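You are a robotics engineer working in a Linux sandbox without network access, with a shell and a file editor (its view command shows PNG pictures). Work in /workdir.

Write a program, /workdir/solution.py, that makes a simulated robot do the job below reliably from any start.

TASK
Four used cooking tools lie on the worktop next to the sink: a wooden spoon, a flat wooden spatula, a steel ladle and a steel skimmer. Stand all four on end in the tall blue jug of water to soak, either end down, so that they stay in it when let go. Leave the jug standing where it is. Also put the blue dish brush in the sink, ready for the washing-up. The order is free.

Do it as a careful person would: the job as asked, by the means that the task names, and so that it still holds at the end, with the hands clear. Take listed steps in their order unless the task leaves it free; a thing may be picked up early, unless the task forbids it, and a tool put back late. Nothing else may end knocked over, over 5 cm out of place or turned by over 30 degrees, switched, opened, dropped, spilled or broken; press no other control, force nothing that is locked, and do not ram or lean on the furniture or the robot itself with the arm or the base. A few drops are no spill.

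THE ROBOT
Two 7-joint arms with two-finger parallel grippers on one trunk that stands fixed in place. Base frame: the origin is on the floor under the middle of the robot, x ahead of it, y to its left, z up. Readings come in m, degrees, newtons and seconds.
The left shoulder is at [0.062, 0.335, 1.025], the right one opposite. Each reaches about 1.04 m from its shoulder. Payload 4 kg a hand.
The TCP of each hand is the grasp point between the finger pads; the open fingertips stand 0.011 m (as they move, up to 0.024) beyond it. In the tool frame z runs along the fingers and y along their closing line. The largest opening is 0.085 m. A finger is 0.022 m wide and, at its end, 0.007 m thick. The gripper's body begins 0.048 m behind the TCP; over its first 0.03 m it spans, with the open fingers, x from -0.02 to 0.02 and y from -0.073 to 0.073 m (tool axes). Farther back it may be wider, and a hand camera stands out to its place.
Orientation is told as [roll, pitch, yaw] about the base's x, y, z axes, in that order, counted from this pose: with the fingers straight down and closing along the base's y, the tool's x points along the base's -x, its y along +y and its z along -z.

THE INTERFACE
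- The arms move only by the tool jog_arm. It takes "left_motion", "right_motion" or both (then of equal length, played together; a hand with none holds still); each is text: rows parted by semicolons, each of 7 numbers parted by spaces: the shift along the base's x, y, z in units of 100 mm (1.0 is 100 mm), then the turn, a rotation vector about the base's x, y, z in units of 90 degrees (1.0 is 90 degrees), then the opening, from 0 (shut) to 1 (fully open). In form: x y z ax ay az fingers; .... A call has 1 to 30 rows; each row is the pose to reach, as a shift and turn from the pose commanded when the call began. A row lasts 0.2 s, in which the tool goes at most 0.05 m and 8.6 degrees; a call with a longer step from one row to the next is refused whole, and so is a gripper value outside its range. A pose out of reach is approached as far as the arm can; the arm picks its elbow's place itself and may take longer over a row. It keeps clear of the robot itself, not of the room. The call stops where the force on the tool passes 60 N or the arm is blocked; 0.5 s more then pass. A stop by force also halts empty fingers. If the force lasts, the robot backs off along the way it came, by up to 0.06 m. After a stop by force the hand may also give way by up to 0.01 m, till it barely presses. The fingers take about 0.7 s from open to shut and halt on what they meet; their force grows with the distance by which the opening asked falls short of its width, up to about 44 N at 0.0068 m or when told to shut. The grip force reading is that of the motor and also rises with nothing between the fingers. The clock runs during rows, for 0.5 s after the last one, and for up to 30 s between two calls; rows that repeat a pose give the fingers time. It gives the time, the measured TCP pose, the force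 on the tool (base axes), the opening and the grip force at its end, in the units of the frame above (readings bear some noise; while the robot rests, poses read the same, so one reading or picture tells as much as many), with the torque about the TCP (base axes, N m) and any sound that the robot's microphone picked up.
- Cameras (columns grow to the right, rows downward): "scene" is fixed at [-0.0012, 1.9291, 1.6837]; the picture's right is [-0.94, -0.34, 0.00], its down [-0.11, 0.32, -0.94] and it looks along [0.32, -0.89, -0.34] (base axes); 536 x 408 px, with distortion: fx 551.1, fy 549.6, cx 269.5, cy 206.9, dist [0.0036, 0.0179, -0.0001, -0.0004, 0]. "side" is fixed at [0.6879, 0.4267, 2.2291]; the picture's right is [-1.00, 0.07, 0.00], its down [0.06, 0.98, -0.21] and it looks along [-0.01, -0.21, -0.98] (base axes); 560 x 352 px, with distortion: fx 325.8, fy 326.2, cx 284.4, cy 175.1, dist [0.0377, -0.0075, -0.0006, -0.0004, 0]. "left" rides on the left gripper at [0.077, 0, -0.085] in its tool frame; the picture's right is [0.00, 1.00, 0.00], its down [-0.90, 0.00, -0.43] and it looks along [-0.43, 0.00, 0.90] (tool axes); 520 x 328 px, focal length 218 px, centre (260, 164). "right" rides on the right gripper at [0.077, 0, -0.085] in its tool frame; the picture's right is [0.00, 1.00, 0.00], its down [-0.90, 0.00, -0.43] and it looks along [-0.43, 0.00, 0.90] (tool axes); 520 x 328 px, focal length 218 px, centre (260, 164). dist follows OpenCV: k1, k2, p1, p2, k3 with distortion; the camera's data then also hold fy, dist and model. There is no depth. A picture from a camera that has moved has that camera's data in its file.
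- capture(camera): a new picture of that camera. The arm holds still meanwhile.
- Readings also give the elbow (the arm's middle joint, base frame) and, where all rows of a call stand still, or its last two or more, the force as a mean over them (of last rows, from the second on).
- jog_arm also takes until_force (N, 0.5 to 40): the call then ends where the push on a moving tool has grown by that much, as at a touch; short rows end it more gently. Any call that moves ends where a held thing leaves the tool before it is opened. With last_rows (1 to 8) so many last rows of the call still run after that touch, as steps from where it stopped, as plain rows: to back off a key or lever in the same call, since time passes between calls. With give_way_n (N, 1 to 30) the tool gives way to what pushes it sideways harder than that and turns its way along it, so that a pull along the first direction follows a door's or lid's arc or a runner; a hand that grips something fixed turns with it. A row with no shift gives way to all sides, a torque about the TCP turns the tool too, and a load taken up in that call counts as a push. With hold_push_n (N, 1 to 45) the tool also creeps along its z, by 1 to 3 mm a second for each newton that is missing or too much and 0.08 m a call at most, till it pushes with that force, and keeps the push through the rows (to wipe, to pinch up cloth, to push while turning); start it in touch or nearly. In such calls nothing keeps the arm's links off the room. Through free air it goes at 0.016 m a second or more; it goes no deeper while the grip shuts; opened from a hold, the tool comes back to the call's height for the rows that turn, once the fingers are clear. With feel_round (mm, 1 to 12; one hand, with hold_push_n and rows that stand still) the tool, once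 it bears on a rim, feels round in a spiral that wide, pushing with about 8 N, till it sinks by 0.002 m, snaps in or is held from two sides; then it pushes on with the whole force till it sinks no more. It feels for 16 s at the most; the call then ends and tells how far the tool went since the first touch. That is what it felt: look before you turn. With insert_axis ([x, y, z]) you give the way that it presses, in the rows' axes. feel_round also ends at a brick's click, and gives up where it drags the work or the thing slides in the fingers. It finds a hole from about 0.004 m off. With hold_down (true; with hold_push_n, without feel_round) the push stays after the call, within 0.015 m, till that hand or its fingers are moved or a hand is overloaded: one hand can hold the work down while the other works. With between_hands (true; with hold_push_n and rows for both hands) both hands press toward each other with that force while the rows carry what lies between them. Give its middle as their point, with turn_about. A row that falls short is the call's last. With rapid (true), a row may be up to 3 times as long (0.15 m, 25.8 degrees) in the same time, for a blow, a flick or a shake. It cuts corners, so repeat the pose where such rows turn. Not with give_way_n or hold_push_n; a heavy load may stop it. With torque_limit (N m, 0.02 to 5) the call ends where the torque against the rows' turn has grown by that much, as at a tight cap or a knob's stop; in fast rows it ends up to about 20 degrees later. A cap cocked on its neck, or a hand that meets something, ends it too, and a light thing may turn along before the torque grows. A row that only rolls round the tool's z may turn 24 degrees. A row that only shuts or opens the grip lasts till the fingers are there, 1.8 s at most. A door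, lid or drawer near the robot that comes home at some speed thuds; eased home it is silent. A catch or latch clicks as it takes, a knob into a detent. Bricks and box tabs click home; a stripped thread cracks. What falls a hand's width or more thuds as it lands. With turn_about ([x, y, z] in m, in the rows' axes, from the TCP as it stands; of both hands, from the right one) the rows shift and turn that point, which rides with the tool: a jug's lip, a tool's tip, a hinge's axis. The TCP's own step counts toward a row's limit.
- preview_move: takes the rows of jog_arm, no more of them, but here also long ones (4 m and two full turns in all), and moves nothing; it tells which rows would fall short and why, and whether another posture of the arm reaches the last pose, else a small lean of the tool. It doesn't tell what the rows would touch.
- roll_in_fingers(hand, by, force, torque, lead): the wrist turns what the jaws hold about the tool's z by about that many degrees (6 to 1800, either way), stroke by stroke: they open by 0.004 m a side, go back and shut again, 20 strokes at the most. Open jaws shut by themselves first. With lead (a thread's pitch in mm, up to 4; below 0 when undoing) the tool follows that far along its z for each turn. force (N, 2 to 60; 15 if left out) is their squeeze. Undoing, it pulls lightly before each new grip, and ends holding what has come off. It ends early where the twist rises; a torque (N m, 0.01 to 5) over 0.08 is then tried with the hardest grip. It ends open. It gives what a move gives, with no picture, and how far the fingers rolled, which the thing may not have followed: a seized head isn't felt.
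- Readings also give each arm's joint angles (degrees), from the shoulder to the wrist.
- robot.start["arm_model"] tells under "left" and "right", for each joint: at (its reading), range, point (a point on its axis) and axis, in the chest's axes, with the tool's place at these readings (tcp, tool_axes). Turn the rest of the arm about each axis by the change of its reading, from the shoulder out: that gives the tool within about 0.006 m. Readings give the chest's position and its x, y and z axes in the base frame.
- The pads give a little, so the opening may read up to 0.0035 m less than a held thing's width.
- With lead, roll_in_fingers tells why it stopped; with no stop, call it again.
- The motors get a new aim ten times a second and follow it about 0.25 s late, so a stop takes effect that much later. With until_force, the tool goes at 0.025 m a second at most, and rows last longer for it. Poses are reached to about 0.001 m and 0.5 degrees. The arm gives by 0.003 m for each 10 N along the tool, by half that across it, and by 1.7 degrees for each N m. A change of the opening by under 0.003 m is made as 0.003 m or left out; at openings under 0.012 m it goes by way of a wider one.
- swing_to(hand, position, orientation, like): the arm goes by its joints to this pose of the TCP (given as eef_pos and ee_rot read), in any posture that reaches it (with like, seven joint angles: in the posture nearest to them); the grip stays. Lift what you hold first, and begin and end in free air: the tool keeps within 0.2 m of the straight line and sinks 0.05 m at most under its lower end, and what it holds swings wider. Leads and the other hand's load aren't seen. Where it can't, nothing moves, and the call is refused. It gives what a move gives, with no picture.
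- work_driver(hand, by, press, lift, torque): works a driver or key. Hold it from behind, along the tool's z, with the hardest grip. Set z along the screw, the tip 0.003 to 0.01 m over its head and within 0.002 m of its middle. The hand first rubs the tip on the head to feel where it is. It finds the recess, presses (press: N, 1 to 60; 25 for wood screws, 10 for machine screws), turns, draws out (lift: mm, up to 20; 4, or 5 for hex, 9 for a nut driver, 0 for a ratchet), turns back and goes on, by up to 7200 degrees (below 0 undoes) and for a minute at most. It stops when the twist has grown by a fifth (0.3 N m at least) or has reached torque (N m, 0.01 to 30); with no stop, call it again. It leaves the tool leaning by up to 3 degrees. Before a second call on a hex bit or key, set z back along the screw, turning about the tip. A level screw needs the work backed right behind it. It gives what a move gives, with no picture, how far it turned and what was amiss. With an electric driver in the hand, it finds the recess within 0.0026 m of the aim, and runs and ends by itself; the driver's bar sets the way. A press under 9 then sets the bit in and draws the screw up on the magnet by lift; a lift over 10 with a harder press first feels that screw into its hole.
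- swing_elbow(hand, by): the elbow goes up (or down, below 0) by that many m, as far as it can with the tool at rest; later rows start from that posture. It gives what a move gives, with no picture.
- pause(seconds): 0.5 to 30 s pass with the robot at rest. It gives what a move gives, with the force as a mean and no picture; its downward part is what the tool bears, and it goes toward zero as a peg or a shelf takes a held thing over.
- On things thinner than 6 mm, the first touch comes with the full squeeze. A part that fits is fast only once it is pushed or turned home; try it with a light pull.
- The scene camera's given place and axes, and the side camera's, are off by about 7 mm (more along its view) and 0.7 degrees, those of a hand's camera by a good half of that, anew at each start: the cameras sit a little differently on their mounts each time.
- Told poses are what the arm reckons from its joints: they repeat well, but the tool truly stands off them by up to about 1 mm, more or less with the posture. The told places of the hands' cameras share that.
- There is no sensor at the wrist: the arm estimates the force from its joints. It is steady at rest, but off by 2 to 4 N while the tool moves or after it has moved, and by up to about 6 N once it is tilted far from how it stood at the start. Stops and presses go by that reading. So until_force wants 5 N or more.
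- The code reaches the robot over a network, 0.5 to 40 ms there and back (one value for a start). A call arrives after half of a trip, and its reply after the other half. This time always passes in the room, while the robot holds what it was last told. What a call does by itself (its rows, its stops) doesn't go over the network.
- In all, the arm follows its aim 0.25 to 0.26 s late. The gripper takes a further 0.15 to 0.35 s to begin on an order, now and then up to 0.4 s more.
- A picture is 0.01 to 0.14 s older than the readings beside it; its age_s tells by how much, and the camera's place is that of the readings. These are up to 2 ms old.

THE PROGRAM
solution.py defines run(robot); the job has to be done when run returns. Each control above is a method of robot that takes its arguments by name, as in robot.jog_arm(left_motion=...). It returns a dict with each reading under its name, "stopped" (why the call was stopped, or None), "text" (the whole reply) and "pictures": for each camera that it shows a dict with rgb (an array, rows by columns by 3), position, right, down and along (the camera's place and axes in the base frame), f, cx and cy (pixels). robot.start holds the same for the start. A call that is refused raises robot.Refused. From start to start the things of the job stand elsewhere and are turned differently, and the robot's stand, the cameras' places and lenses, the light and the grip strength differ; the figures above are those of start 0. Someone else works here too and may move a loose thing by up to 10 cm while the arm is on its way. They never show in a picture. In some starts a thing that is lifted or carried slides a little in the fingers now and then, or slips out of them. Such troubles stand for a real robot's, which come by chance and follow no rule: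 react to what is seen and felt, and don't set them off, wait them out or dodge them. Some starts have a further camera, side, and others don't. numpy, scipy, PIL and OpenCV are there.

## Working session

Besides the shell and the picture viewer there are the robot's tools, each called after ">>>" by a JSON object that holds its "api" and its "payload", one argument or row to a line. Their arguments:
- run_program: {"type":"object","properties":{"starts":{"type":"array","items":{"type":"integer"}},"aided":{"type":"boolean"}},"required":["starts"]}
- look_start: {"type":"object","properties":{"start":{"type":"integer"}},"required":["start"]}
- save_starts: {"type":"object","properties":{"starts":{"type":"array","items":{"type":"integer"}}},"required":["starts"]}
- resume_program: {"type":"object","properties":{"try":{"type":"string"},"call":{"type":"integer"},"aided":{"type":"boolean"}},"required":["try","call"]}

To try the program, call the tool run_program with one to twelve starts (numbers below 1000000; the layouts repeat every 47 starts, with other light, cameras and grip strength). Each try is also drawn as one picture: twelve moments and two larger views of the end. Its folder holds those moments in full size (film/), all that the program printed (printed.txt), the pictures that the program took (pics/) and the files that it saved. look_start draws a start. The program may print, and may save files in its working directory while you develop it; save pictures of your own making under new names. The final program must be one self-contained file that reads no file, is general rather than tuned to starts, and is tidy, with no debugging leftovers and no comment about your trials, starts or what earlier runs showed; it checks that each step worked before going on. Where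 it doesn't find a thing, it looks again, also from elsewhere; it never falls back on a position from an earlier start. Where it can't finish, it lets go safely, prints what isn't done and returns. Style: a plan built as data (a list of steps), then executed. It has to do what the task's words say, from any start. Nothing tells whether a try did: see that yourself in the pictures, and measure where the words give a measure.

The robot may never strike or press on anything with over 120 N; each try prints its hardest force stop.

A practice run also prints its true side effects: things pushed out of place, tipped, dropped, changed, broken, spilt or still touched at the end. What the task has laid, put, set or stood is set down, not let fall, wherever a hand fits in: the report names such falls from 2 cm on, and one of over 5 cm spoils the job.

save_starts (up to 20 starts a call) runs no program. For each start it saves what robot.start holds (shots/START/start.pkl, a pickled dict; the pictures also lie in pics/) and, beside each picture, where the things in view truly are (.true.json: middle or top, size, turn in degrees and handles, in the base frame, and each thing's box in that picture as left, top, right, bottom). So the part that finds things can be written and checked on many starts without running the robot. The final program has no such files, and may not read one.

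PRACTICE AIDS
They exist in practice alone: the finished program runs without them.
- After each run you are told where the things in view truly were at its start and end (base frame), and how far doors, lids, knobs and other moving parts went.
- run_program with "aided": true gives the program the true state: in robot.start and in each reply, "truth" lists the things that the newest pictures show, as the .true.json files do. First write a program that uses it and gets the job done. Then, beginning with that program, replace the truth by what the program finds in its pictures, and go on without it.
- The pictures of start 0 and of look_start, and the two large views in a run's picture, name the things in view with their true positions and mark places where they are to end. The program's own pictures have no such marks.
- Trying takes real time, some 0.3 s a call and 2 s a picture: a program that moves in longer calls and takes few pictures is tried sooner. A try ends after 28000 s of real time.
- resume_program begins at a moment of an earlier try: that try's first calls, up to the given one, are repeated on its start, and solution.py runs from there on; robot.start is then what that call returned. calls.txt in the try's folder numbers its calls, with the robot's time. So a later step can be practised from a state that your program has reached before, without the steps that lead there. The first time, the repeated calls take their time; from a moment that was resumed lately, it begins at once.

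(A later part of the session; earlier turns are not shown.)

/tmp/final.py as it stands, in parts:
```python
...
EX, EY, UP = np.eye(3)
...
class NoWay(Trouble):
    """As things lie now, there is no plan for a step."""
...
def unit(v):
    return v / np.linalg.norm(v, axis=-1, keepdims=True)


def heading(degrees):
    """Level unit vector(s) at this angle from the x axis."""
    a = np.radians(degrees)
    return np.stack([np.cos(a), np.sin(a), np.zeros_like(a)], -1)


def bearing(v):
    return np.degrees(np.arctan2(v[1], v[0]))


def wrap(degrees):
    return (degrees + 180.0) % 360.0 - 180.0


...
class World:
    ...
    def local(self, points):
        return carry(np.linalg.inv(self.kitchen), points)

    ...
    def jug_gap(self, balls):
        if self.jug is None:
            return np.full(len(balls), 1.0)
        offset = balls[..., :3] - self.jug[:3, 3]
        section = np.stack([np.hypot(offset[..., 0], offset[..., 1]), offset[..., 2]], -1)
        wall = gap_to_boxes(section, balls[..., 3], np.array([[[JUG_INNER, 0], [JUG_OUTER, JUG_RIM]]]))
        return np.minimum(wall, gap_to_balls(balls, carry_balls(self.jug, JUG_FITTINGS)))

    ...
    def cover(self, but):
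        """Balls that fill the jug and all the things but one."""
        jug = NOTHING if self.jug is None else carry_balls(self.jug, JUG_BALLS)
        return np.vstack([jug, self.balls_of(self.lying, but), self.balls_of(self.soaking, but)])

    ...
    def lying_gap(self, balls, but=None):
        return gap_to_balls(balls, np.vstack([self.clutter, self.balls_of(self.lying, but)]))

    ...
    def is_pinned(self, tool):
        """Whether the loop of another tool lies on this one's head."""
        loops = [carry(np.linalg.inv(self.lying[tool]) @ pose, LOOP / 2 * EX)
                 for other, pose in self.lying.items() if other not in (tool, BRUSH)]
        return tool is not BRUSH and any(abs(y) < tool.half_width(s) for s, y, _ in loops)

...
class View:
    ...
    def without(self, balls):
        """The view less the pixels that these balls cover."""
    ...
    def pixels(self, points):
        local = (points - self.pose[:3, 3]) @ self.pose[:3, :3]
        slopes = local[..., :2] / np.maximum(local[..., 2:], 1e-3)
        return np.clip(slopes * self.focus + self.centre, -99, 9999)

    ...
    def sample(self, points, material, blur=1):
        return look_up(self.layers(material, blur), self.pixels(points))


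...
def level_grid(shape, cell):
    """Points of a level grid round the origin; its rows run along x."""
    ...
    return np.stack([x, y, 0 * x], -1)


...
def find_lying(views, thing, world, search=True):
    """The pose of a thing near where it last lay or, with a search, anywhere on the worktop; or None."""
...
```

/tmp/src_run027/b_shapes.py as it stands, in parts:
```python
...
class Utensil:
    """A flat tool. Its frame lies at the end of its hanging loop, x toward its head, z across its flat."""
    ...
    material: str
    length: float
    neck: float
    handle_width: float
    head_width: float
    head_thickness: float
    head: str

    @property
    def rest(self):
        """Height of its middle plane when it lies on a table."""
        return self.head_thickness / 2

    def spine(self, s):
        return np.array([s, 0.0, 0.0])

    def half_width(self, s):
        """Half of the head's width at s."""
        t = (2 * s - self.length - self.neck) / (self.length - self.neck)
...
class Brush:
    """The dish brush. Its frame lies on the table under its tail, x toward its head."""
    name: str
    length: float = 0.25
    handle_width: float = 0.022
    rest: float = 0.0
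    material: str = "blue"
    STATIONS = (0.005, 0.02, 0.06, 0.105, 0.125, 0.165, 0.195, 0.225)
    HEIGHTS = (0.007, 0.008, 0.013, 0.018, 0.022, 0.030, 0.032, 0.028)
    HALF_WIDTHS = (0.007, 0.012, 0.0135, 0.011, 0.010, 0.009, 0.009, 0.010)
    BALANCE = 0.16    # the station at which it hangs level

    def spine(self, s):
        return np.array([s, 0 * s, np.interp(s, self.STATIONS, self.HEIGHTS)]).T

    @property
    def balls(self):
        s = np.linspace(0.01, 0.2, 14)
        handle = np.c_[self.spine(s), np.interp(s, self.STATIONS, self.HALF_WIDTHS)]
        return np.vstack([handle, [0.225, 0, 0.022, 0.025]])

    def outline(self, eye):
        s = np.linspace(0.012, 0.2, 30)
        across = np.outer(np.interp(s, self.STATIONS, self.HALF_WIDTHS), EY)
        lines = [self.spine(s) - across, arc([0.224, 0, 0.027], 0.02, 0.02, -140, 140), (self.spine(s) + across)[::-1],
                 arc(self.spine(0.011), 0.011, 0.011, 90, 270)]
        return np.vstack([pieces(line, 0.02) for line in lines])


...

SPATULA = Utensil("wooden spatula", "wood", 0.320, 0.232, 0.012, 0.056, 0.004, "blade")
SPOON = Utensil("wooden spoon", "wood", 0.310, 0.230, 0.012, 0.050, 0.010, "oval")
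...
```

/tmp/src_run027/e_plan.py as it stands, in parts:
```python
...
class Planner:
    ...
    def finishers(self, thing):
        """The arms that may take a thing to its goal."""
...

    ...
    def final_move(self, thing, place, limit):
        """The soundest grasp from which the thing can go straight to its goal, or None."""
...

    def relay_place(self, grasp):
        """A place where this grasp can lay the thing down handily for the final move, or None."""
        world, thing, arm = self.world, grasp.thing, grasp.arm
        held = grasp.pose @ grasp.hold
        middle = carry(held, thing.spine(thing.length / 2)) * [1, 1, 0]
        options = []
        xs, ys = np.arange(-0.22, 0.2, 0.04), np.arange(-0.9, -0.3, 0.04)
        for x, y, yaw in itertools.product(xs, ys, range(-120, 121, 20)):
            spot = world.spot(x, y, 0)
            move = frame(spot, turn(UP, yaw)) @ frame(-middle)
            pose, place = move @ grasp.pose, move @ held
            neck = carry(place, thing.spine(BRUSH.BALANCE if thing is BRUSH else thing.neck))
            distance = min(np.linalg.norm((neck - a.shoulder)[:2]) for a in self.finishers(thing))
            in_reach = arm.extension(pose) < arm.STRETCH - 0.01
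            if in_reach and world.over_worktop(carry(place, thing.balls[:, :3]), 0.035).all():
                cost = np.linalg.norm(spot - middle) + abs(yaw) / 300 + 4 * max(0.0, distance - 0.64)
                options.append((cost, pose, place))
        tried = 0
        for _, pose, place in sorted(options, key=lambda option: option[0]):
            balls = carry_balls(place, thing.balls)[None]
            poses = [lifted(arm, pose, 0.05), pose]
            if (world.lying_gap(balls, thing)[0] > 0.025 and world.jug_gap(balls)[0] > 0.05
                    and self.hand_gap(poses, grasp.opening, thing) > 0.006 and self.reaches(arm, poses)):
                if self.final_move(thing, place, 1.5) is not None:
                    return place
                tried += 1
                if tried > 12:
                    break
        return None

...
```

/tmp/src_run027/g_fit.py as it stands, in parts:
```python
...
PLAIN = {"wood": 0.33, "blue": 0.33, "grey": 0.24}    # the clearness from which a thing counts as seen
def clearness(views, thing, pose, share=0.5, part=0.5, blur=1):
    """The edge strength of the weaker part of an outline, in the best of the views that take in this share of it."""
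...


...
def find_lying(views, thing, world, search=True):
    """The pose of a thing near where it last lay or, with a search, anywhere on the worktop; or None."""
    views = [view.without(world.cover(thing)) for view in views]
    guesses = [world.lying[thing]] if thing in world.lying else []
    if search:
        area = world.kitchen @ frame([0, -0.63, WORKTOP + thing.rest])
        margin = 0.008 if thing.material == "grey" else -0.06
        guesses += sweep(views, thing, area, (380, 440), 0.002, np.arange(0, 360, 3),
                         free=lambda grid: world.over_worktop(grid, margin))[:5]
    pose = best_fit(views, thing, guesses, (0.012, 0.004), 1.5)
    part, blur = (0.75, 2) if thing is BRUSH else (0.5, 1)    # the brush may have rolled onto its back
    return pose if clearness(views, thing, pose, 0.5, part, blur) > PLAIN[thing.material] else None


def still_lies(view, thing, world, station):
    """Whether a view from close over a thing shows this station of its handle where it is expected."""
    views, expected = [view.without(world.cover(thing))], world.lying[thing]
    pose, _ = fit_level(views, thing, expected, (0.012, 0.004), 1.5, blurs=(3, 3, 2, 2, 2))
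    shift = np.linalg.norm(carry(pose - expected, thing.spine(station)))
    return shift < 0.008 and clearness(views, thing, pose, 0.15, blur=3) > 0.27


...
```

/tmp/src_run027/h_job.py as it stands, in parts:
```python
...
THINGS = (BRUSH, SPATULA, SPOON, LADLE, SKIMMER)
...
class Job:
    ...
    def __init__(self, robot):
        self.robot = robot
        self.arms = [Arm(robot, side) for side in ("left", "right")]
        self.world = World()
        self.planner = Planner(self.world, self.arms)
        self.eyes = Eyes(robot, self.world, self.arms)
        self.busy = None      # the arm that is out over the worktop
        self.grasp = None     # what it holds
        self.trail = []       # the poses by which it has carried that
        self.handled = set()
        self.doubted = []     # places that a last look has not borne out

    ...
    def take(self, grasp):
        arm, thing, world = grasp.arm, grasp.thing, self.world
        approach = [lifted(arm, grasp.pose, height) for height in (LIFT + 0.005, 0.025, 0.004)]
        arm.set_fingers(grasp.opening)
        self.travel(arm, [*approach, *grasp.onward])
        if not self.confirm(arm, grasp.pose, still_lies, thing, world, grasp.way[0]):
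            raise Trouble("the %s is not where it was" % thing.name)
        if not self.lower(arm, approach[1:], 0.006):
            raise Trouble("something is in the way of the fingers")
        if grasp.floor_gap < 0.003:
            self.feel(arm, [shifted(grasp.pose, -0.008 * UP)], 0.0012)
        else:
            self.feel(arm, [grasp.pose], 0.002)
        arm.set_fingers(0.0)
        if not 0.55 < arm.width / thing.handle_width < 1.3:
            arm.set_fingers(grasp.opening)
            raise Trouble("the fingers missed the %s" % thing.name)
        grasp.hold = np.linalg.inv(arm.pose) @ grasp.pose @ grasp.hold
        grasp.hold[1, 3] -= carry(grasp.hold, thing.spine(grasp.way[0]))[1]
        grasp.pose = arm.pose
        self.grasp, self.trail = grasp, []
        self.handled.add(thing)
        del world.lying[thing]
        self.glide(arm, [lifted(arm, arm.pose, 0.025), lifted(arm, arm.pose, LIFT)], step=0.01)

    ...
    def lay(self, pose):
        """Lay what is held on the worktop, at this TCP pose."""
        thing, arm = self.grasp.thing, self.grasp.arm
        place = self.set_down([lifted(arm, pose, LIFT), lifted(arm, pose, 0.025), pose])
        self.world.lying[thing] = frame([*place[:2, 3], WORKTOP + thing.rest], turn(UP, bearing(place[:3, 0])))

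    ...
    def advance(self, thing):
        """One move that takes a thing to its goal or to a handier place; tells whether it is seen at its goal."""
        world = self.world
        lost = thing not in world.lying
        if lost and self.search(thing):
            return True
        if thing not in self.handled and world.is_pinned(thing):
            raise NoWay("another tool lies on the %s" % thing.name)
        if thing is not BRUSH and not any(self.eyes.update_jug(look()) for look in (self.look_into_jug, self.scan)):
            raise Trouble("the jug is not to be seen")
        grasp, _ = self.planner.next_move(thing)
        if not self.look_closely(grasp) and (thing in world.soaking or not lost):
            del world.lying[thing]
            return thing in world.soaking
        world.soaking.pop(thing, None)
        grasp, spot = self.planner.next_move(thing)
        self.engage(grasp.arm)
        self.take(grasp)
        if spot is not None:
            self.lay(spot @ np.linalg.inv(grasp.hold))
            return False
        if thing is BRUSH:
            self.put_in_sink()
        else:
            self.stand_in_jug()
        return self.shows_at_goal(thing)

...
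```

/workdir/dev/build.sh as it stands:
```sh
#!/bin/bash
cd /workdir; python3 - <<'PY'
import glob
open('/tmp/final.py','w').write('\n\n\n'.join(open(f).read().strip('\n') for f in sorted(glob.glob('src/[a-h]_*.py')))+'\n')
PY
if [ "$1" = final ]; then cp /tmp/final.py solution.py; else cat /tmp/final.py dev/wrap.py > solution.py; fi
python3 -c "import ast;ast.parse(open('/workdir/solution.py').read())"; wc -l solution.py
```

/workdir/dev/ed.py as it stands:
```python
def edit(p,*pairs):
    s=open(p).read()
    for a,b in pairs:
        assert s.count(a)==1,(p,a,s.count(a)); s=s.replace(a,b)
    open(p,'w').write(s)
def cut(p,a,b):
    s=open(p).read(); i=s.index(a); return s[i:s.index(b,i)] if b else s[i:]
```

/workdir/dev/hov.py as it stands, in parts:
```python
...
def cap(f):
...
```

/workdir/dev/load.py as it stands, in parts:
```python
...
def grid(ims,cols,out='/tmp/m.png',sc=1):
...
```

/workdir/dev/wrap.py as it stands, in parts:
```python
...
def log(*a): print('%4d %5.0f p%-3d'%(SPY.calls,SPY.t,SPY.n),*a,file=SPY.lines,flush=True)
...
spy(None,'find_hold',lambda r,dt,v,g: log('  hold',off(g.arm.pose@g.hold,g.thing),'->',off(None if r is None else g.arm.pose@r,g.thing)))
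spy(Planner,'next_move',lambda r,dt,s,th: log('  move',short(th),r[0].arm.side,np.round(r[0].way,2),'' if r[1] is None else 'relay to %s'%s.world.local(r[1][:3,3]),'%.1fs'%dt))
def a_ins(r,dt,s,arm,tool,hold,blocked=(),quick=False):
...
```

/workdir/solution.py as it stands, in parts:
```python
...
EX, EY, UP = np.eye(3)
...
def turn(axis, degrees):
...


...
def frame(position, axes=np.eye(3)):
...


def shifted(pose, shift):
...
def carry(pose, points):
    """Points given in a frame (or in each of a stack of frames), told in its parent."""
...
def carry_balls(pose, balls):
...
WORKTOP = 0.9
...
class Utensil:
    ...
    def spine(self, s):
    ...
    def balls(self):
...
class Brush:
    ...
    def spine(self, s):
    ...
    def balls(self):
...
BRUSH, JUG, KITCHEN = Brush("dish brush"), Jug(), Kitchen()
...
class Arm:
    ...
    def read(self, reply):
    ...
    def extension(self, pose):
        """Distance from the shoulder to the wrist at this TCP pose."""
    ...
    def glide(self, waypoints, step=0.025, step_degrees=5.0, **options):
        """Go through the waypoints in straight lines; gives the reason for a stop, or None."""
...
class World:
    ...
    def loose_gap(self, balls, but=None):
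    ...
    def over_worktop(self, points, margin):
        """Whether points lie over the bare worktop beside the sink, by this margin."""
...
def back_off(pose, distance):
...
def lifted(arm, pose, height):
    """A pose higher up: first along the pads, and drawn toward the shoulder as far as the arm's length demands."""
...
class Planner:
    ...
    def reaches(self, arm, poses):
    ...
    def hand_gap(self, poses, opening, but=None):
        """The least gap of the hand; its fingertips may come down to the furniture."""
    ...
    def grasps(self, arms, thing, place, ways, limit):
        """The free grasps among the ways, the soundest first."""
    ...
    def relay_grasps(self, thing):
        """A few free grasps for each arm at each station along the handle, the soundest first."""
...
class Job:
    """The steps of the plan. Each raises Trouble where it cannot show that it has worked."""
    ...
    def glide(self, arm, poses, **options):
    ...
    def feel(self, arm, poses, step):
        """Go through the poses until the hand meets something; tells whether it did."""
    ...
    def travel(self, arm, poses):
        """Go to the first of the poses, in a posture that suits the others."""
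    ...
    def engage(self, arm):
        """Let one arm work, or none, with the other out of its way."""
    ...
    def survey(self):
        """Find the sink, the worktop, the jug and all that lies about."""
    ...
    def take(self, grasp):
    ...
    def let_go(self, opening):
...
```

>>> {"api": "run_program", "payload": {
  "starts": [9,13],
  "aided": true
}}

```text
start 9: the program ran to its end; ended at 45 s after 25 calls; force stops 0; side effects: none; picture: runs/028_start9/film.png
truly, at the start (base frame, m): wooden spoon middle [0.527, -0.488, 0.904], turned -45.0 degrees; enamel jug middle [0.515, -0.882, 0.995], turned 79.0 degrees; wooden spatula middle [0.41, -0.449, 0.904], turned -45.0 degrees; ladle middle [0.266, -0.759, 0.913], turned 113.0 degrees; skimmer middle [0.225, -0.661, 0.902], turned -45.0 degrees; dish brush middle [0.636, -0.617, 0.92], turned -122.0 degrees; sink bowl inside top [0.889, -0.267, 0.73], turned -135.0 degrees
truly, at the end (base frame, m): wooden spoon middle [0.527, -0.488, 0.904], turned -45.0 degrees; enamel jug middle [0.515, -0.882, 0.995], turned 79.0 degrees; wooden spatula middle [0.41, -0.449, 0.904], turned -45.0 degrees; ladle middle [0.266, -0.759, 0.913], turned 113.0 degrees; skimmer middle [0.225, -0.661, 0.902], turned -45.0 degrees; dish brush middle [0.636, -0.617, 0.92], turned -122.0 degrees; sink bowl inside top [0.889, -0.267, 0.73], turned -135.0 degrees; small copper pan middle [0.605, -1.001, 1.318], turned -135.0 degrees
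before 35 w 0.0852 ([0.636, -0.617, 0.92], -122.0, 0, [[0.67, -0.561, 0.913]])
no way 35
before 45 w 0.0852 ([0.636, -0.617, 0.92], -122.0, 0, [[0.67, -0.561, 0.913]])
no way 45
before 55 w 0.0852 ([0.636, -0.617, 0.92], -122.0, 0, [[0.67, -0.561, 0.913]])
no way 55
before 65 w 0.0852 ([0.636, -0.617, 0.92], -122.0, 0, [[0.67, -0.561, 0.913]])
no way 65
before 75 w 0.0852 ([0.636, -0.617, 0.92], -122.0, 0, [[0.67, -0.561, 0.913]])
no way 75
before 90 w 0.0852 ([0.636, -0.617, 0.92], -122.0, 0, [[0.67, -0.561, 0.913]])
no way 90
end w 0.0852 ([0.636, -0.617, 0.92], -122.0, 0, [[0.67, -0.561, 0.913]])

start 13: the program ran to its end; ended at 49 s after 27 calls; force stops 0; side effects: none; picture: runs/028_start13/film.png
truly, at the start (base frame, m): wooden spoon middle [0.667, 0.028, 0.904], turned 0.0 degrees; enamel jug middle [0.86, -0.445, 0.995], turned -70.0 degrees; wooden spatula middle [0.557, -0.027, 0.904], turned 0.0 degrees; ladle middle [0.675, -0.349, 0.913], turned 158.0 degrees; skimmer middle [0.577, -0.308, 0.902], turned 0.0 degrees; dish brush middle [0.786, 0.013, 0.92], turned -78.0 degrees; sink bowl inside top [0.767, 0.44, 0.73], turned -90.0 degrees
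truly, at the end (base frame, m): wooden spoon middle [0.667, 0.028, 0.904], turned 0.0 degrees; enamel jug middle [0.86, -0.445, 0.995], turned -70.0 degrees; wooden spatula middle [0.557, -0.027, 0.904], turned 0.0 degrees; ladle middle [0.675, -0.349, 0.913], turned 158.0 degrees; skimmer middle [0.577, -0.308, 0.902], turned 0.0 degrees; dish brush middle [0.786, 0.013, 0.92], turned -78.0 degrees; sink bowl inside top [0.767, 0.44, 0.73], turned -90.0 degrees
before 35 w 0.0853 ([0.786, 0.013, 0.92], -78.0, 0, [[0.771, 0.076, 0.913]])
no way 35
before 45 w 0.0853 ([0.786, 0.013, 0.92], -78.0, 0, [[0.771, 0.076, 0.913]])
no way 45
before 55 w 0.0853 ([0.786, 0.013, 0.92], -78.0, 0, [[0.771, 0.076, 0.913]])
no way 55
before 65 w 0.0853 ([0.786, 0.013, 0.92], -78.0, 0, [[0.771, 0.076, 0.913]])
no way 65
before 75 w 0.0853 ([0.786, 0.013, 0.92], -78.0, 0, [[0.771, 0.076, 0.913]])
no way 75
before 90 w 0.0853 ([0.786, 0.013, 0.92], -78.0, 0, [[0.771, 0.076, 0.913]])
no way 90
end w 0.0853 ([0.786, 0.013, 0.92], -78.0, 0, [[0.771, 0.076, 0.913]])
```

```bash
cd /workdir && cat > dev/probe_roll.py <<'E'

def run(robot):
    np.set_printoptions(precision=3,suppress=True)
    job=Job(robot); job.survey(); w=job.world; P=job.planner
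    arm=job.busy
    def see(tag):
        for cam in ('scene',arm.side):
            r=robot.capture(camera=cam)
            b=[t for t in r['truth'] if t['name']=='dish brush']
            if b: break
        print(tag,'w',arm.width,b and (b[0]['centre'],b[0]['yaw'],b[0]['tilt'],b[0]['handles']))
        return b[0]
    def plan(delta):
        for g in P.relay_grasps(BRUSH):
            if g.way[0]<0.13: continue
            c=carry(w.lying[BRUSH],BRUSH.spine(0.16)); opts=[]
            for sg,x,y,yaw in itertools.product((1,-1),np.arange(-0.2,0.15,0.05),np.arange(-0.9,-0.3,0.05),range(-120,121,20)):
                spot=w.spot(x,y,c[2])
                move=frame(spot,turn(UP,yaw)@turn(w.lying[BRUSH][:3,0],sg*delta))@frame(-c)
                end=move@g.pose; balls=carry_balls(move@w.lying[BRUSH],BRUSH.balls)
                if 0.35<g.arm.extension(end)<0.7 and w.over_worktop(balls[:,:3],0.06).all() and w.loose_gap(balls[None],BRUSH)[0]>0.04:
                    opts.append((np.linalg.norm(spot-c)+abs(yaw)/300+end[2,2],end))
            for _,end in sorted(opts,key=lambda o:o[0])[:200]:
                if P.hand_gap([end,back_off(end,0.05)],0.035,BRUSH)>0.005 and P.reaches(g.arm,[shifted(end,0.045*UP),end]): return g,end
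        return None,None
    for delta in (40,50,60,70,85,100):
        t=see('before %d'%delta)
        if t['tilt']>5: break
        w.lying[BRUSH]=frame([*t['centre'][:2],WORKTOP],turn(UP,t['yaw']))@frame([-0.125,0,0])
        g,end=plan(delta)
        if g is None: print('no way',delta); continue
        arm=g.arm; job.engage(arm); print(g.way,end[:3,2])
        job.take(g)
        job.travel(arm,[shifted(end,0.045*UP),end]); see(' held')
        job.feel(arm,[shifted(end,-0.03*UP)],0.002); see(' down')
        job.let_go(0.035); see(' open')
        job.glide(arm,[back_off(arm.pose,0.05)],step=0.008); see(' back')
        job.glide(arm,[lifted(arm,arm.pose,0.06)],step=0.01)
    see('end')
E
dev/build.sh final; cat dev/probe_roll.py >> solution.py
```

```text
1794 solution.py
```

>>> {"api": "run_program", "payload": {
  "starts": [9,13],
  "aided": true
}}

```text
start 9: the program ran to its end; ended at 176 s after 81 calls; force stops 0; side effects: none; picture: runs/029_start9/film.png
truly, at the start (base frame, m): wooden spoon middle [0.527, -0.488, 0.904], turned -45.0 degrees; enamel jug middle [0.515, -0.882, 0.995], turned 79.0 degrees; wooden spatula middle [0.41, -0.449, 0.904], turned -45.0 degrees; ladle middle [0.266, -0.759, 0.913], turned 113.0 degrees; skimmer middle [0.225, -0.661, 0.902], turned -45.0 degrees; dish brush middle [0.636, -0.617, 0.92], turned -122.0 degrees; sink bowl inside top [0.889, -0.267, 0.73], turned -135.0 degrees
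truly, at the end (base frame, m): wooden spoon middle [0.527, -0.488, 0.904], turned -45.0 degrees; enamel jug middle [0.515, -0.882, 0.995], turned 79.0 degrees; wooden spatula middle [0.41, -0.449, 0.904], turned -45.0 degrees; ladle middle [0.266, -0.759, 0.913], turned 113.0 degrees; skimmer middle [0.225, -0.661, 0.902], turned -45.0 degrees; dish brush middle [0.606, -0.663, 0.92], turned 132.0 degrees; sink bowl inside top [0.889, -0.267, 0.73], turned -135.0 degrees; sponge middle [0.778, -0.707, 0.916]; small copper pan middle [0.605, -1.001, 1.318], turned -135.0 degrees
truly, parts that move: tap lever turns from 0 (shut) to 40 (open) degrees: -0 at the start, -0 to -0 on the way, -0 at the end
before 40 w 0.0852 ([0.636, -0.617, 0.92], -122.0, 0, [[0.67, -0.561, 0.913]])
(0.16, 1, 0, 0, 0) [ 0.545 -0.341 -0.766]
 held w 0.0164 ([0.63, -0.658, 0.967], -122.0, 37, [[0.667, -0.605, 0.962]])
 down w 0.0164 ([0.63, -0.659, 0.928], -122.0, 37, [[0.668, -0.606, 0.921]])
 open w 0.0352 ([0.637, -0.665, 0.92], -125.0, 4, [[0.673, -0.611, 0.913]])
 back w 0.0352 ([0.637, -0.665, 0.92], -125.0, 4, [[0.673, -0.611, 0.913]])
before 50 w 0.0352 ([0.637, -0.665, 0.92], -125.0, 4, [[0.673, -0.611, 0.913]])
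(0.16, 1, 0, 0, 0) [ 0.628 -0.439 -0.643]
 held w 0.016 ([0.63, -0.667, 0.967], -127.0, 48, [[0.673, -0.618, 0.96]])
 down w 0.016 ([0.63, -0.667, 0.927], -127.0, 48, [[0.673, -0.618, 0.921]])
 open w 0.0348 ([0.639, -0.674, 0.92], -129.0, 0, [[0.679, -0.623, 0.913]])
 back w 0.0348 ([0.638, -0.674, 0.92], -129.0, 0, [[0.679, -0.623, 0.913]])
before 60 w 0.0348 ([0.638, -0.674, 0.92], -129.0, 0, [[0.679, -0.623, 0.913]])
(0.16, 1, 0, 8, 0) [ 0.595  0.517 -0.616]
 held w 0.0164 ([0.598, -0.671, 0.969], 131.0, 56, [[0.645, -0.716, 0.965]])
 down w 0.0164 ([0.598, -0.671, 0.927], 131.0, 56, [[0.645, -0.716, 0.923]])
 open w 0.0352 ([0.605, -0.663, 0.92], 132.0, 1, [[0.649, -0.711, 0.913]])
 back w 0.0352 ([0.606, -0.663, 0.92], 132.0, 0, [[0.649, -0.711, 0.913]])
before 70 w 0.0352 ([0.606, -0.663, 0.92], 132.0, 0, [[0.649, -0.711, 0.913]])
no way 70
before 85 w 0.0352 ([0.606, -0.663, 0.92], 132.0, 0, [[0.649, -0.711, 0.913]])
no way 85
before 100 w 0.0352 ([0.606, -0.663, 0.92], 132.0, 0, [[0.649, -0.711, 0.913]])
no way 100
end w 0.0352 ([0.606, -0.663, 0.92], 132.0, 0, [[0.649, -0.711, 0.913]])

start 13: the program crashed; ended at 61 s after 24 calls; force stops 0; side effects: none; picture: runs/029_start13/film.png
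truly, at the start (base frame, m): wooden spoon middle [0.667, 0.028, 0.904], turned 0.0 degrees; enamel jug middle [0.86, -0.445, 0.995], turned -70.0 degrees; wooden spatula middle [0.557, -0.027, 0.904], turned 0.0 degrees; ladle middle [0.675, -0.349, 0.913], turned 158.0 degrees; skimmer middle [0.577, -0.308, 0.902], turned 0.0 degrees; dish brush middle [0.786, 0.013, 0.92], turned -78.0 degrees; sink bowl inside top [0.767, 0.44, 0.73], turned -90.0 degrees
truly, at the end (base frame, m): wooden spoon middle [0.667, 0.028, 0.904], turned 0.0 degrees; enamel jug middle [0.86, -0.445, 0.995], turned -70.0 degrees; wooden spatula middle [0.557, -0.027, 0.904], turned 0.0 degrees; ladle middle [0.675, -0.349, 0.913], turned 158.0 degrees; skimmer middle [0.577, -0.308, 0.902], turned 0.0 degrees; dish brush middle [0.739, -0.048, 0.92], turned -81.0 degrees; sink bowl inside top [0.767, 0.44, 0.73], turned -90.0 degrees; sponge middle [1.0, 0.05, 0.916]
before 40 w 0.0853 ([0.786, 0.013, 0.92], -78.0, 0, [[0.771, 0.076, 0.913]])
(0.16, 1, 20, 16, 0) [ 0.833 -0.173 -0.525]
Traceback (most recent call last):
  File "solution.py", line 1827, in run
    job.take(g)
    ~~~~~~~~^^^
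  File "solution.py", line 1607, in take
    raise Trouble("the %s is not where it was" % thing.name)
<run_path>.Trouble: the dish brush is not where it was
```

```bash
cd /workdir && python3 - <<'E'
exec(open('dev/ed.py').read())
edit('dev/probe_roll.py',("for g in P.relay_grasps(BRUSH):","for g in itertools.islice(P.grasps(job.arms,BRUSH,w.lying[BRUSH],itertools.product([0.16],(1,-1),(0,15,30),(24,-24,32,-32),[0]),50),8):"),("(40,50,60,70,85,100)","(64,72,80,88)"))
E
dev/build.sh final; cat dev/probe_roll.py >> solution.py
```

```text
1794 solution.py
```

>>> {"api": "run_program", "payload": {
  "starts": [9,11],
  "aided": true
}}

```text
start 9: the program ran to its end; ended at 82 s after 40 calls; force stops 0; side effects: dish brush tipped; picture: runs/030_start9/film.png
truly, at the start (base frame, m): wooden spoon middle [0.527, -0.488, 0.904], turned -45.0 degrees; enamel jug middle [0.515, -0.882, 0.995], turned 79.0 degrees; wooden spatula middle [0.41, -0.449, 0.904], turned -45.0 degrees; ladle middle [0.266, -0.759, 0.913], turned 113.0 degrees; skimmer middle [0.225, -0.661, 0.902], turned -45.0 degrees; dish brush middle [0.636, -0.617, 0.92], turned -122.0 degrees; sink bowl inside top [0.889, -0.267, 0.73], turned -135.0 degrees
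truly, at the end (base frame, m): wooden spoon middle [0.527, -0.488, 0.904], turned -45.0 degrees; enamel jug middle [0.515, -0.882, 0.995], turned 79.0 degrees; wooden spatula middle [0.41, -0.449, 0.904], turned -45.0 degrees; ladle middle [0.266, -0.759, 0.913], turned 113.0 degrees; skimmer middle [0.225, -0.661, 0.902], turned -45.0 degrees; dish brush middle [0.561, -0.708, 0.916], turned 136.0 degrees; sink bowl inside top [0.889, -0.267, 0.73], turned -135.0 degrees; sponge middle [0.778, -0.707, 0.916]; small copper pan middle [0.605, -1.001, 1.318], turned -135.0 degrees
truly, parts that move: tap lever turns from 0 (shut) to 40 (open) degrees: -0 at the start, -0 to -0 on the way, -0 at the end
before 64 w 0.0852 ([0.636, -0.617, 0.92], -122.0, 0, [[0.67, -0.561, 0.913]])
(0.16, 1, 0, 24, 0) [ 0.43   0.478 -0.766]
 held w 0.0164 ([0.564, -0.706, 0.97], 136.0, 66, [[0.615, -0.746, 0.963]])
 down w 0.0164 ([0.565, -0.705, 0.923], 136.0, 66, [[0.616, -0.745, 0.917]])
 open w 0.0352 ([0.562, -0.709, 0.921], 137.0, 80, [[0.614, -0.748, 0.916]])
 back w 0.0352 ([0.561, -0.708, 0.916], 136.0, 104, [[0.612, -0.749, 0.914]])
before 72 w 0.0352 ([0.561, -0.708, 0.916], 136.0, 104, [[0.612, -0.749, 0.914]])
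end w 0.0352 ([0.561, -0.708, 0.916], 136.0, 104, [[0.612, -0.749, 0.914]])

start 11: the program ran to its end; ended at 80 s after 40 calls; force stops 0; side effects: dish brush tipped; picture: runs/030_start11/film.png
truly, at the start (base frame, m): wooden spoon middle [0.562, -0.381, 0.904], turned -45.0 degrees; enamel jug middle [0.657, -0.777, 0.995], turned 129.0 degrees; wooden spatula middle [0.445, -0.342, 0.904], turned -45.0 degrees; ladle middle [0.302, -0.653, 0.913], turned 113.0 degrees; skimmer middle [0.261, -0.555, 0.902], turned -45.0 degrees; dish brush middle [0.632, -0.582, 0.92], turned -118.0 degrees; sink bowl inside top [0.924, -0.16, 0.73], turned -135.0 degrees
truly, at the end (base frame, m): wooden spoon middle [0.562, -0.381, 0.904], turned -45.0 degrees; enamel jug middle [0.657, -0.777, 0.995], turned 129.0 degrees; wooden spatula middle [0.445, -0.342, 0.904], turned -45.0 degrees; ladle middle [0.302, -0.653, 0.913], turned 113.0 degrees; skimmer middle [0.261, -0.555, 0.902], turned -45.0 degrees; dish brush middle [0.602, -0.658, 0.916], turned 159.0 degrees; sink bowl inside top [0.924, -0.16, 0.73], turned -135.0 degrees; small copper pan middle [0.64, -0.894, 1.318], turned -135.0 degrees; sponge middle [0.813, -0.601, 0.916]
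before 64 w 0.0851 ([0.632, -0.582, 0.92], -118.0, 0, [[0.663, -0.525, 0.913]])
(0.16, 1, 0, 24, 0) [ 0.199  0.611 -0.766]
 held w 0.0164 ([0.603, -0.655, 0.969], 160.0, 65, [[0.666, -0.671, 0.963]])
 down w 0.0164 ([0.604, -0.655, 0.923], 160.0, 65, [[0.667, -0.671, 0.917]])
 open w 0.0353 ([0.603, -0.66, 0.92], 161.0, 81, [[0.666, -0.675, 0.916]])
 back w 0.0353 ([0.602, -0.658, 0.916], 159.0, 100, [[0.665, -0.675, 0.914]])
before 72 w 0.0353 ([0.602, -0.658, 0.916], 159.0, 100, [[0.665, -0.675, 0.914]])
end w 0.0353 ([0.602, -0.658, 0.916], 159.0, 100, [[0.665, -0.675, 0.914]])
```

```bash
cd /workdir && python3 - <<'E'
exec(open('dev/ed.py').read())
edit('src/b_shapes.py',
('''    BALANCE = 0.16    # the station at which it hangs level
''','''    BALANCE = 0.16    # the station at which it hangs level
    CAPSIZED = 120    # about how far it is rolled when it has tipped off its bristles
'''),
('''    @property
    def balls(self):
        s = np.linspace(0.01, 0.2, 14)''','''    def heel(self, degrees):
        """How its frame moves as it rolls over on the table."""
        tail, head = self.balls[[0, -1], :3]
        return frame(tail, turn(unit(head - tail), degrees)) @ frame(-tail)

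    @property
    def balls(self):
        s = np.linspace(0.01, 0.2, 14)'''),
('''SPATULA = Utensil(''','''def levelled(thing, pose):
    """The pose of a thing that lies squarely on the worktop, at the place and bearing of this pose."""
    return frame([*pose[:2, 3], WORKTOP + thing.rest], turn(UP, bearing(pose[:3, 0])))


def heeling(pose):
    """How far a lying thing is rolled about its length."""
    return np.degrees(np.arctan2(pose[2, 1], pose[2, 2]))


SPATULA = Utensil('''))
edit('src/g_fit.py',
('''    guesses = [world.lying[thing]] if thing in world.lying else []''','''    guesses = [levelled(thing, world.lying[thing])] if thing in world.lying else []'''),
('''    part, blur = (0.75, 2) if thing is BRUSH else (0.5, 1)    # the brush may have rolled onto its back
    return pose if clearness(views, thing, pose, 0.5, part, blur) > PLAIN[thing.material] else None
''','''    if clearness(views, thing, pose) > PLAIN[thing.material]:
        return pose
    if thing is BRUSH and clearness(views, thing, pose, 0.5, 0.75, 2) > PLAIN[thing.material]:
        return find_capsized(views, pose)
    return None


def find_capsized(views, line):
    """The pose of a brush that lies on its side or back along this line, told by where its bristles show."""
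    stations = np.r_[np.arange(-0.04, 0.06, 0.004), np.arange(0.19, 0.29, 0.004)]
    places = np.array([[s, side, 0.025] for s in stations for side in (0.016, -0.016)])
    patches = carry(line, places[:, None, None] + level_grid((20, 12), 0.0015))
    grain = sum(np.nan_to_num(np.abs(np.diff(view.sample(patches, "blue")[..., 0], axis=1))) for view in views)
    station, side, _ = places[np.minimum(grain, 0.2).mean((1, 2)).argmax()]
    yaw = 0 if station > BRUSH.length / 2 else 180
    upright_pose = line @ frame(station * EX, turn(UP, yaw)) @ frame(-BRUSH.STATIONS[-1] * EX)
    return upright_pose @ BRUSH.heel(BRUSH.CAPSIZED * np.sign(side * heading(yaw)[0]))
'''),
('''[view.without(world.cover(thing))], world.lying[thing]''','''[view.without(world.cover(thing))], levelled(thing, world.lying[thing])'''))
edit('src/e_plan.py',
(cut('src/e_plan.py','    def relay_place(self, grasp):',None),'''    def relay_place(self, grasp, heel):
        """A pose in which this grasp can lay the thing down handily for the final move, heeled so far; or None."""
        world, thing, arm = self.world, grasp.thing, grasp.arm
        held = levelled(thing, grasp.pose @ grasp.hold)
        middle = carry(held, thing.spine(thing.length / 2)) * [1, 1, 0]
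        rolled = BRUSH.heel(heel) if thing is BRUSH else np.eye(4)
        options = []
        xs, ys = np.arange(-0.22, 0.2, 0.04), np.arange(-0.9, -0.3, 0.04)
        for x, y, yaw in itertools.product(xs, ys, range(-120, 121, 20)):
            spot = world.spot(x, y, 0)
            place = frame(spot, turn(UP, yaw)) @ frame(-middle) @ held
            pose = place @ rolled @ np.linalg.inv(grasp.hold)
            neck = carry(place, thing.spine(BRUSH.BALANCE if thing is BRUSH else thing.neck))
            distance = min(np.linalg.norm((neck - a.shoulder)[:2]) for a in self.finishers(thing))
            in_reach = arm.extension(pose) < arm.STRETCH - 0.01
            if in_reach and world.over_worktop(carry(place, thing.balls[:, :3]), 0.035).all():
                cost = np.linalg.norm(spot - middle) + abs(yaw) / 300 + 4 * max(0.0, distance - 0.64)
                options.append((cost, pose, place))
        tried = 0
        for _, pose, place in sorted(options, key=lambda option: option[0]):
            balls = carry_balls(place, thing.balls)[None]
            poses = [lifted(arm, pose, 0.05), pose]
            if (world.lying_gap(balls, thing)[0] > 0.025 and world.jug_gap(balls)[0] > 0.05
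                    and self.hand_gap(poses, grasp.opening, thing) > 0.006 and self.reaches(arm, poses)):
                if self.final_move(thing, place, 1.5) is not None:
                    return place @ rolled
                tried += 1
                if tried > 12:
                    break
        return None

    def relay(self, thing, heel):
        """A grasp and a place for laying the thing down again, or None."""
        moves = ((grasp, self.relay_place(grasp, heel)) for grasp in self.relay_grasps(thing))
        return next((move for move in moves if move[1] is not None), None)

    def next_move(self, thing, righting):
        """A grasp, and the place at which to lay the thing down again if it cannot yet go to its goal.

        With righting, a capsized brush is first turned half way back, from where it rolls onto its bristles."""
        heel = heeling(self.world.lying[thing])
        move = (self.relay(thing, heel / 2) or self.relay(thing, heel)) if righting and abs(heel) > 45 else None
        if move is None:
            grasp = self.final_move(thing, self.world.lying[thing], 8.0 if thing is BRUSH else 1.5)
            move = self.relay(thing, heel) if grasp is None else (grasp, None)
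        if move is None:
            raise NoWay("there is no way to take the %s" % thing.name)
        return move
'''))
edit('src/h_job.py',
("        self.handled = set()\n","        self.lifts = dict.fromkeys(THINGS, 0)\n"),
("        self.handled.add(thing)\n","        self.lifts[thing] += 1\n"),
("        if thing not in self.handled and world.is_pinned(thing):","        if not self.lifts[thing] and world.is_pinned(thing):"),
("        grasp, _ = self.planner.next_move(thing)","        grasp, _ = self.planner.next_move(thing, False)"),
("        grasp, spot = self.planner.next_move(thing)","        grasp, spot = self.planner.next_move(thing, self.lifts[thing] < 6)"),
("frame([*place[:2, 3], WORKTOP + thing.rest], turn(UP, bearing(place[:3, 0])))","levelled(thing, place)"))
edit('dev/wrap.py',("lambda r,dt,s,th: log('  move'","lambda r,dt,s,th,rt: log('  move'"),("'relay to %s'%s.world.local(r[1][:3,3])","'relay to %s heel %.0f->%.0f'%(s.world.local(r[1][:3,3]),heeling(s.world.lying[th]),heeling(r[1]))"))
E
dev/build.sh; cat dev/load.py; sed -n 1,30p dev/hov.py
```

```text
1931 solution.py
import sys,time,glob,pickle; sys.path.insert(0,'/workdir/dev')
from truth import *
for f in sorted(glob.glob('/workdir/src/[a-h]_*.py'))+['/workdir/dev/tconv.py']: exec(compile(open(f).read(),f,'exec'))
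np.set_printoptions(precision=3,suppress=True,linewidth=200)
class F: pass
def fake(i):
    r=F(); r.start=pickle.load(open(f'/workdir/shots/{i%47}/start.pkl','rb')); return r
class FArm:
    def __init__(s,side): s.side=side; s.mount=np.eye(4); s.width=0.085
def load_views(pattern,arms=None):
    arms=arms or {s:FArm(s) for s in ('left','right')}; out=[]
    for f in sorted(glob.glob(pattern)):
        r=pickle.load(open(f,'rb')); (cam,pic),=r['pictures'].items()
        arm=arms.get(cam)
        if arm: arm.pose,arm.width=r['poses'][cam]
        v=View(pic,arm); v.rgb=pic['rgb']; v.truth=r.get('truth'); v.tag=r['tag']; v.file=f; v.cam=cam
        if arm: v.tcp,v.width=r['poses'][cam]
        out.append(v)
    return out
def grid(ims,cols,out='/tmp/m.png',sc=1):
    h=max(i.shape[0] for i in ims); w=max(i.shape[1] for i in ims); L=[]
    for i in ims:
        if i.ndim==2: i=np.dstack([i]*3)
        c=np.zeros((h,w,3),np.uint8); c[:i.shape[0],:i.shape[1]]=np.nan_to_num(i).clip(0,255); L.append(c)
    while len(L)%cols: L.append(np.zeros_like(L[0]))
    m=np.vstack([np.hstack(L[r:r+cols]) for r in range(0,len(L),cols)])[...,::-1]
    cv2.imwrite(out,cv2.resize(m,None,fx=sc,fy=sc,interpolation=cv2.INTER_AREA if sc<1 else cv2.INTER_CUBIC))
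STARTS=(0,1,3,4,5,7,9,11,13,17,22,24)
def calibrated(pattern):
    vs=load_views(pattern); T=vs[0].truth; K=true_pose(T['sink bowl inside'])
    spots=carry(K,np.array([[x,y,WORKTOP] for x in np.arange(-0.25,0.3,0.05) for y in np.arange(-0.95,-0.3,0.05)]))
    for a in {v.arm for v in vs if v.arm}:
        own=[v for v in vs if v.arm is a and v.tag.split('_')[0] in ('far','near','look','hover')][:9]; calibrate(a,[(a,b,speck_pairs(a,b,spots)) for a,b in itertools.combinations(own,2)])
    return vs,T,K
def perr(P,Q,pt=np.zeros(3)):
    d=np.linalg.inv(Q)@P; return np.r_[(carry(d,pt)-pt)[:2]*1000,bearing(d[:3,0])]
def draw(v,thing,P,im=None,col=(255,0,0),sc=1):
    if im is None: im=cv2.resize(v.rgb,None,fx=sc,fy=sc,interpolation=cv2.INTER_CUBIC)
    for u,w in v.pixels(carry(P,thing.outline(carry(np.linalg.inv(P),v.pose[:3,3])).reshape(-1,3))):
        cv2.circle(im,(int(round((u+.5)*sc-.5)),int(round((w+.5)*sc-.5))),0 if sc<2 else 1,col,-1)
    return im
exec(open('/workdir/dev/load.py').read())
def world_of(r):
    w=World(); W=r['world']; w.kitchen,w.jug,w.clutter=W['kitchen'],W['jug'],W['clutter']
    w.lying={BYNAME[n]:p for n,p in W['lying'].items()}; w.soaking={BYNAME[n]:p for n,p in W['soaking'].items()}; return w
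def cap(f):
    r=pickle.load(open(f,'rb')); (cam,pic),=r['pictures'].items(); a=FArm(cam); a.pose,a.width=r['poses'][cam]; a.mount=r['mounts'][cam]
    v=View(pic,a); v.rgb=pic['rgb']; v.truth=r['truth']; v.file=f; v.r=r
    th=[t for t in THINGS if f.endswith(t.name.split()[-1]+'.pkl')]
    return v,world_of(r),(th[0] if th else None)
```

```bash
cd /workdir && python3 - <<'E'
exec(open('dev/ed.py').read())
edit('src/e_plan.py',
('''        heel = heeling(self.world.lying[thing])
        move = (self.relay(thing, heel / 2) or self.relay(thing, heel)) if righting and abs(heel) > 45 else None
        if move is None:
            grasp = self.final_move(thing, self.world.lying[thing], 8.0 if thing is BRUSH else 1.5)
''','''        place = self.world.lying[thing]
        heel, capsized = heeling(place), place[2, 2] < 0
        move = (self.relay(thing, heel / 2) or self.relay(thing, heel)) if righting and capsized else None
        if move is None:
            grasp = self.final_move(thing, place, 9.0 if capsized else 5.0 if thing is BRUSH else 1.5)
'''))
E
sed -n 1,40p dev/plantest.py; cat > dev/caps.py <<'E'
exec(open('/workdir/dev/hov.py').read())
def true_brush(t):
    c=np.array(t['centre']); h=np.array(t['handles'][0]); x=heading(float(t['yaw'])); y=np.cross(UP,x)
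    return c,x,np.sign((h-c)@y)*t['tilt']
ims=[]
for f in sorted(sum([glob.glob(p) for p in sys.argv[1:]],[])):
    v,w,th=cap(f); t=v.truth['dish brush']
    if t['tilt']<60: continue
    P=find_lying([v],BRUSH,w)
    c,x,roll=true_brush(t)
    if P is None: print(f,'None',t['tilt']); continue
    print(f[5:],'true roll',roll,'est',round(heeling(P)),'dyaw %.0f'%wrap(bearing(P[:3,0])-t['yaw']),'off',np.round(1000*levelled(BRUSH,P)[:3,:3].T@(c-carry(P,np.array([0.125,0,0.02])))))
    im=cv2.resize(v.rgb,None,fx=1,fy=1)
    for u,q in v.pixels(carry(P,np.vstack([BRUSH.spine(np.linspace(0,0.225,12)),[0.225,0,0]]))): cv2.circle(im,(int(u+.5),int(q+.5)),1,(255,0,0),-1)
    ims.append(im)
grid(ims[:12],3,sc=0.9)
E
python3 dev/caps.py 'runs/027_start47/cap_01[1-7]*'
```

```text
exec(open('/workdir/dev/load.py').read())
for i in map(int,sys.argv[1:]):
    r=fake(i); T=truth_of(i)
    arms=[Arm(r,'left'),Arm(r,'right')]; w=World(); w.kitchen=true_pose(T['sink bowl inside']); w.jug=true_pose(T['enamel jug'])
    w.lying={th:true_pose(T[n]) for n,th in BYNAME.items()}; P=Planner(w,arms)
    for a in arms:
        s=np.sign(a.shoulder[1]); a.pose=frame(a.shoulder*[1,1,0]+0.38*heading(25.*s)+1.33*UP,facing(25*s,62)); a.joints=P.postures(a,[a.pose])[0]
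    out=[]; t0=time.time()
    for th in (BRUSH,SPATULA,LADLE,SKIMMER,SPOON):
        s=th.name.split()[-1]+':'
        try:
            for k in range(3):
                g,pose=P.next_move(th); s+=' %s(%.3f %d p%d r%d s%d fg%.0f c%.1f)'%(g.arm.side[0],*g.way,1000*g.floor_gap,g.cost)
                if pose is None: break
                w.lying[th]=pose; s+='>'
            del w.lying[th]
            if th is not BRUSH:
                st=g.onward[-1]; s+=' st%s a%d'%(w.local(st[:3,3]).round(2),wrap(bearing(w.jug[:3,3]-carry(st,CAMERA_PLACE))-bearing(st[:3,2])))
                ps=P.insertion(g.arm,th,g.hold); fin=ps[-1]@g.hold; d=heading(bearing(fin[:3,0]))
                ch=P.postures(g.arm,[g.pose,*g.onward]); keep=g.arm.joints; g.arm.joints=ch[-1]; c2=P.postures(g.arm,ps); rt=P.route(g.arm,c2[0],carry_balls(g.hold,th.balls)); g.arm.joints=keep
                s+=' rt%s dq%d'%(rt and len(rt),np.abs(c2[0]-ch[-1]).max())
                s+=' [a%d l%d r%.1f]'%(wrap(bearing(d)-bearing(w.jug[:3,3]-g.arm.shoulder)),round(np.degrees(np.arccos(fin[2,0]))),P.insertion_risk(th,g.hold,ps))
                w.soaking[th]=leaning(w.jug,np.array([[bearing(d),0,bearing(fin[:3,2])]]))[0]
        except Trouble as e: s+=' FAIL'; w.lying.pop(th,None)
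        out.append(s)
    print(i,'r=%.2f'%min(np.linalg.norm((w.jug[:3,3]-a.shoulder)[:2]) for a in arms),'%.0fs'%(time.time()-t0),' | '.join(out),flush=True)
027_start47/cap_011_near_brush.pkl true roll 138.0 est 120 dyaw 4 off [14. 10.  0.]
027_start47/cap_012_near_brush.pkl true roll 138.0 est 120 dyaw 4 off [-1.  9.  0.]
027_start47/cap_013_near_brush.pkl true roll 138.0 est 120 dyaw 3 off [3. 8. 0.]
027_start47/cap_014_near_brush.pkl true roll 138.0 est 120 dyaw 2 off [4. 8. 0.]
027_start47/cap_015_look_brush.pkl true roll 138.0 est 120 dyaw 3 off [15.  7.  0.]
runs/027_start47/cap_016_hover_brush.pkl None 138
027_start47/cap_017_look_brush.pkl true roll 138.0 est 120 dyaw 2 off [8. 8. 0.]
```

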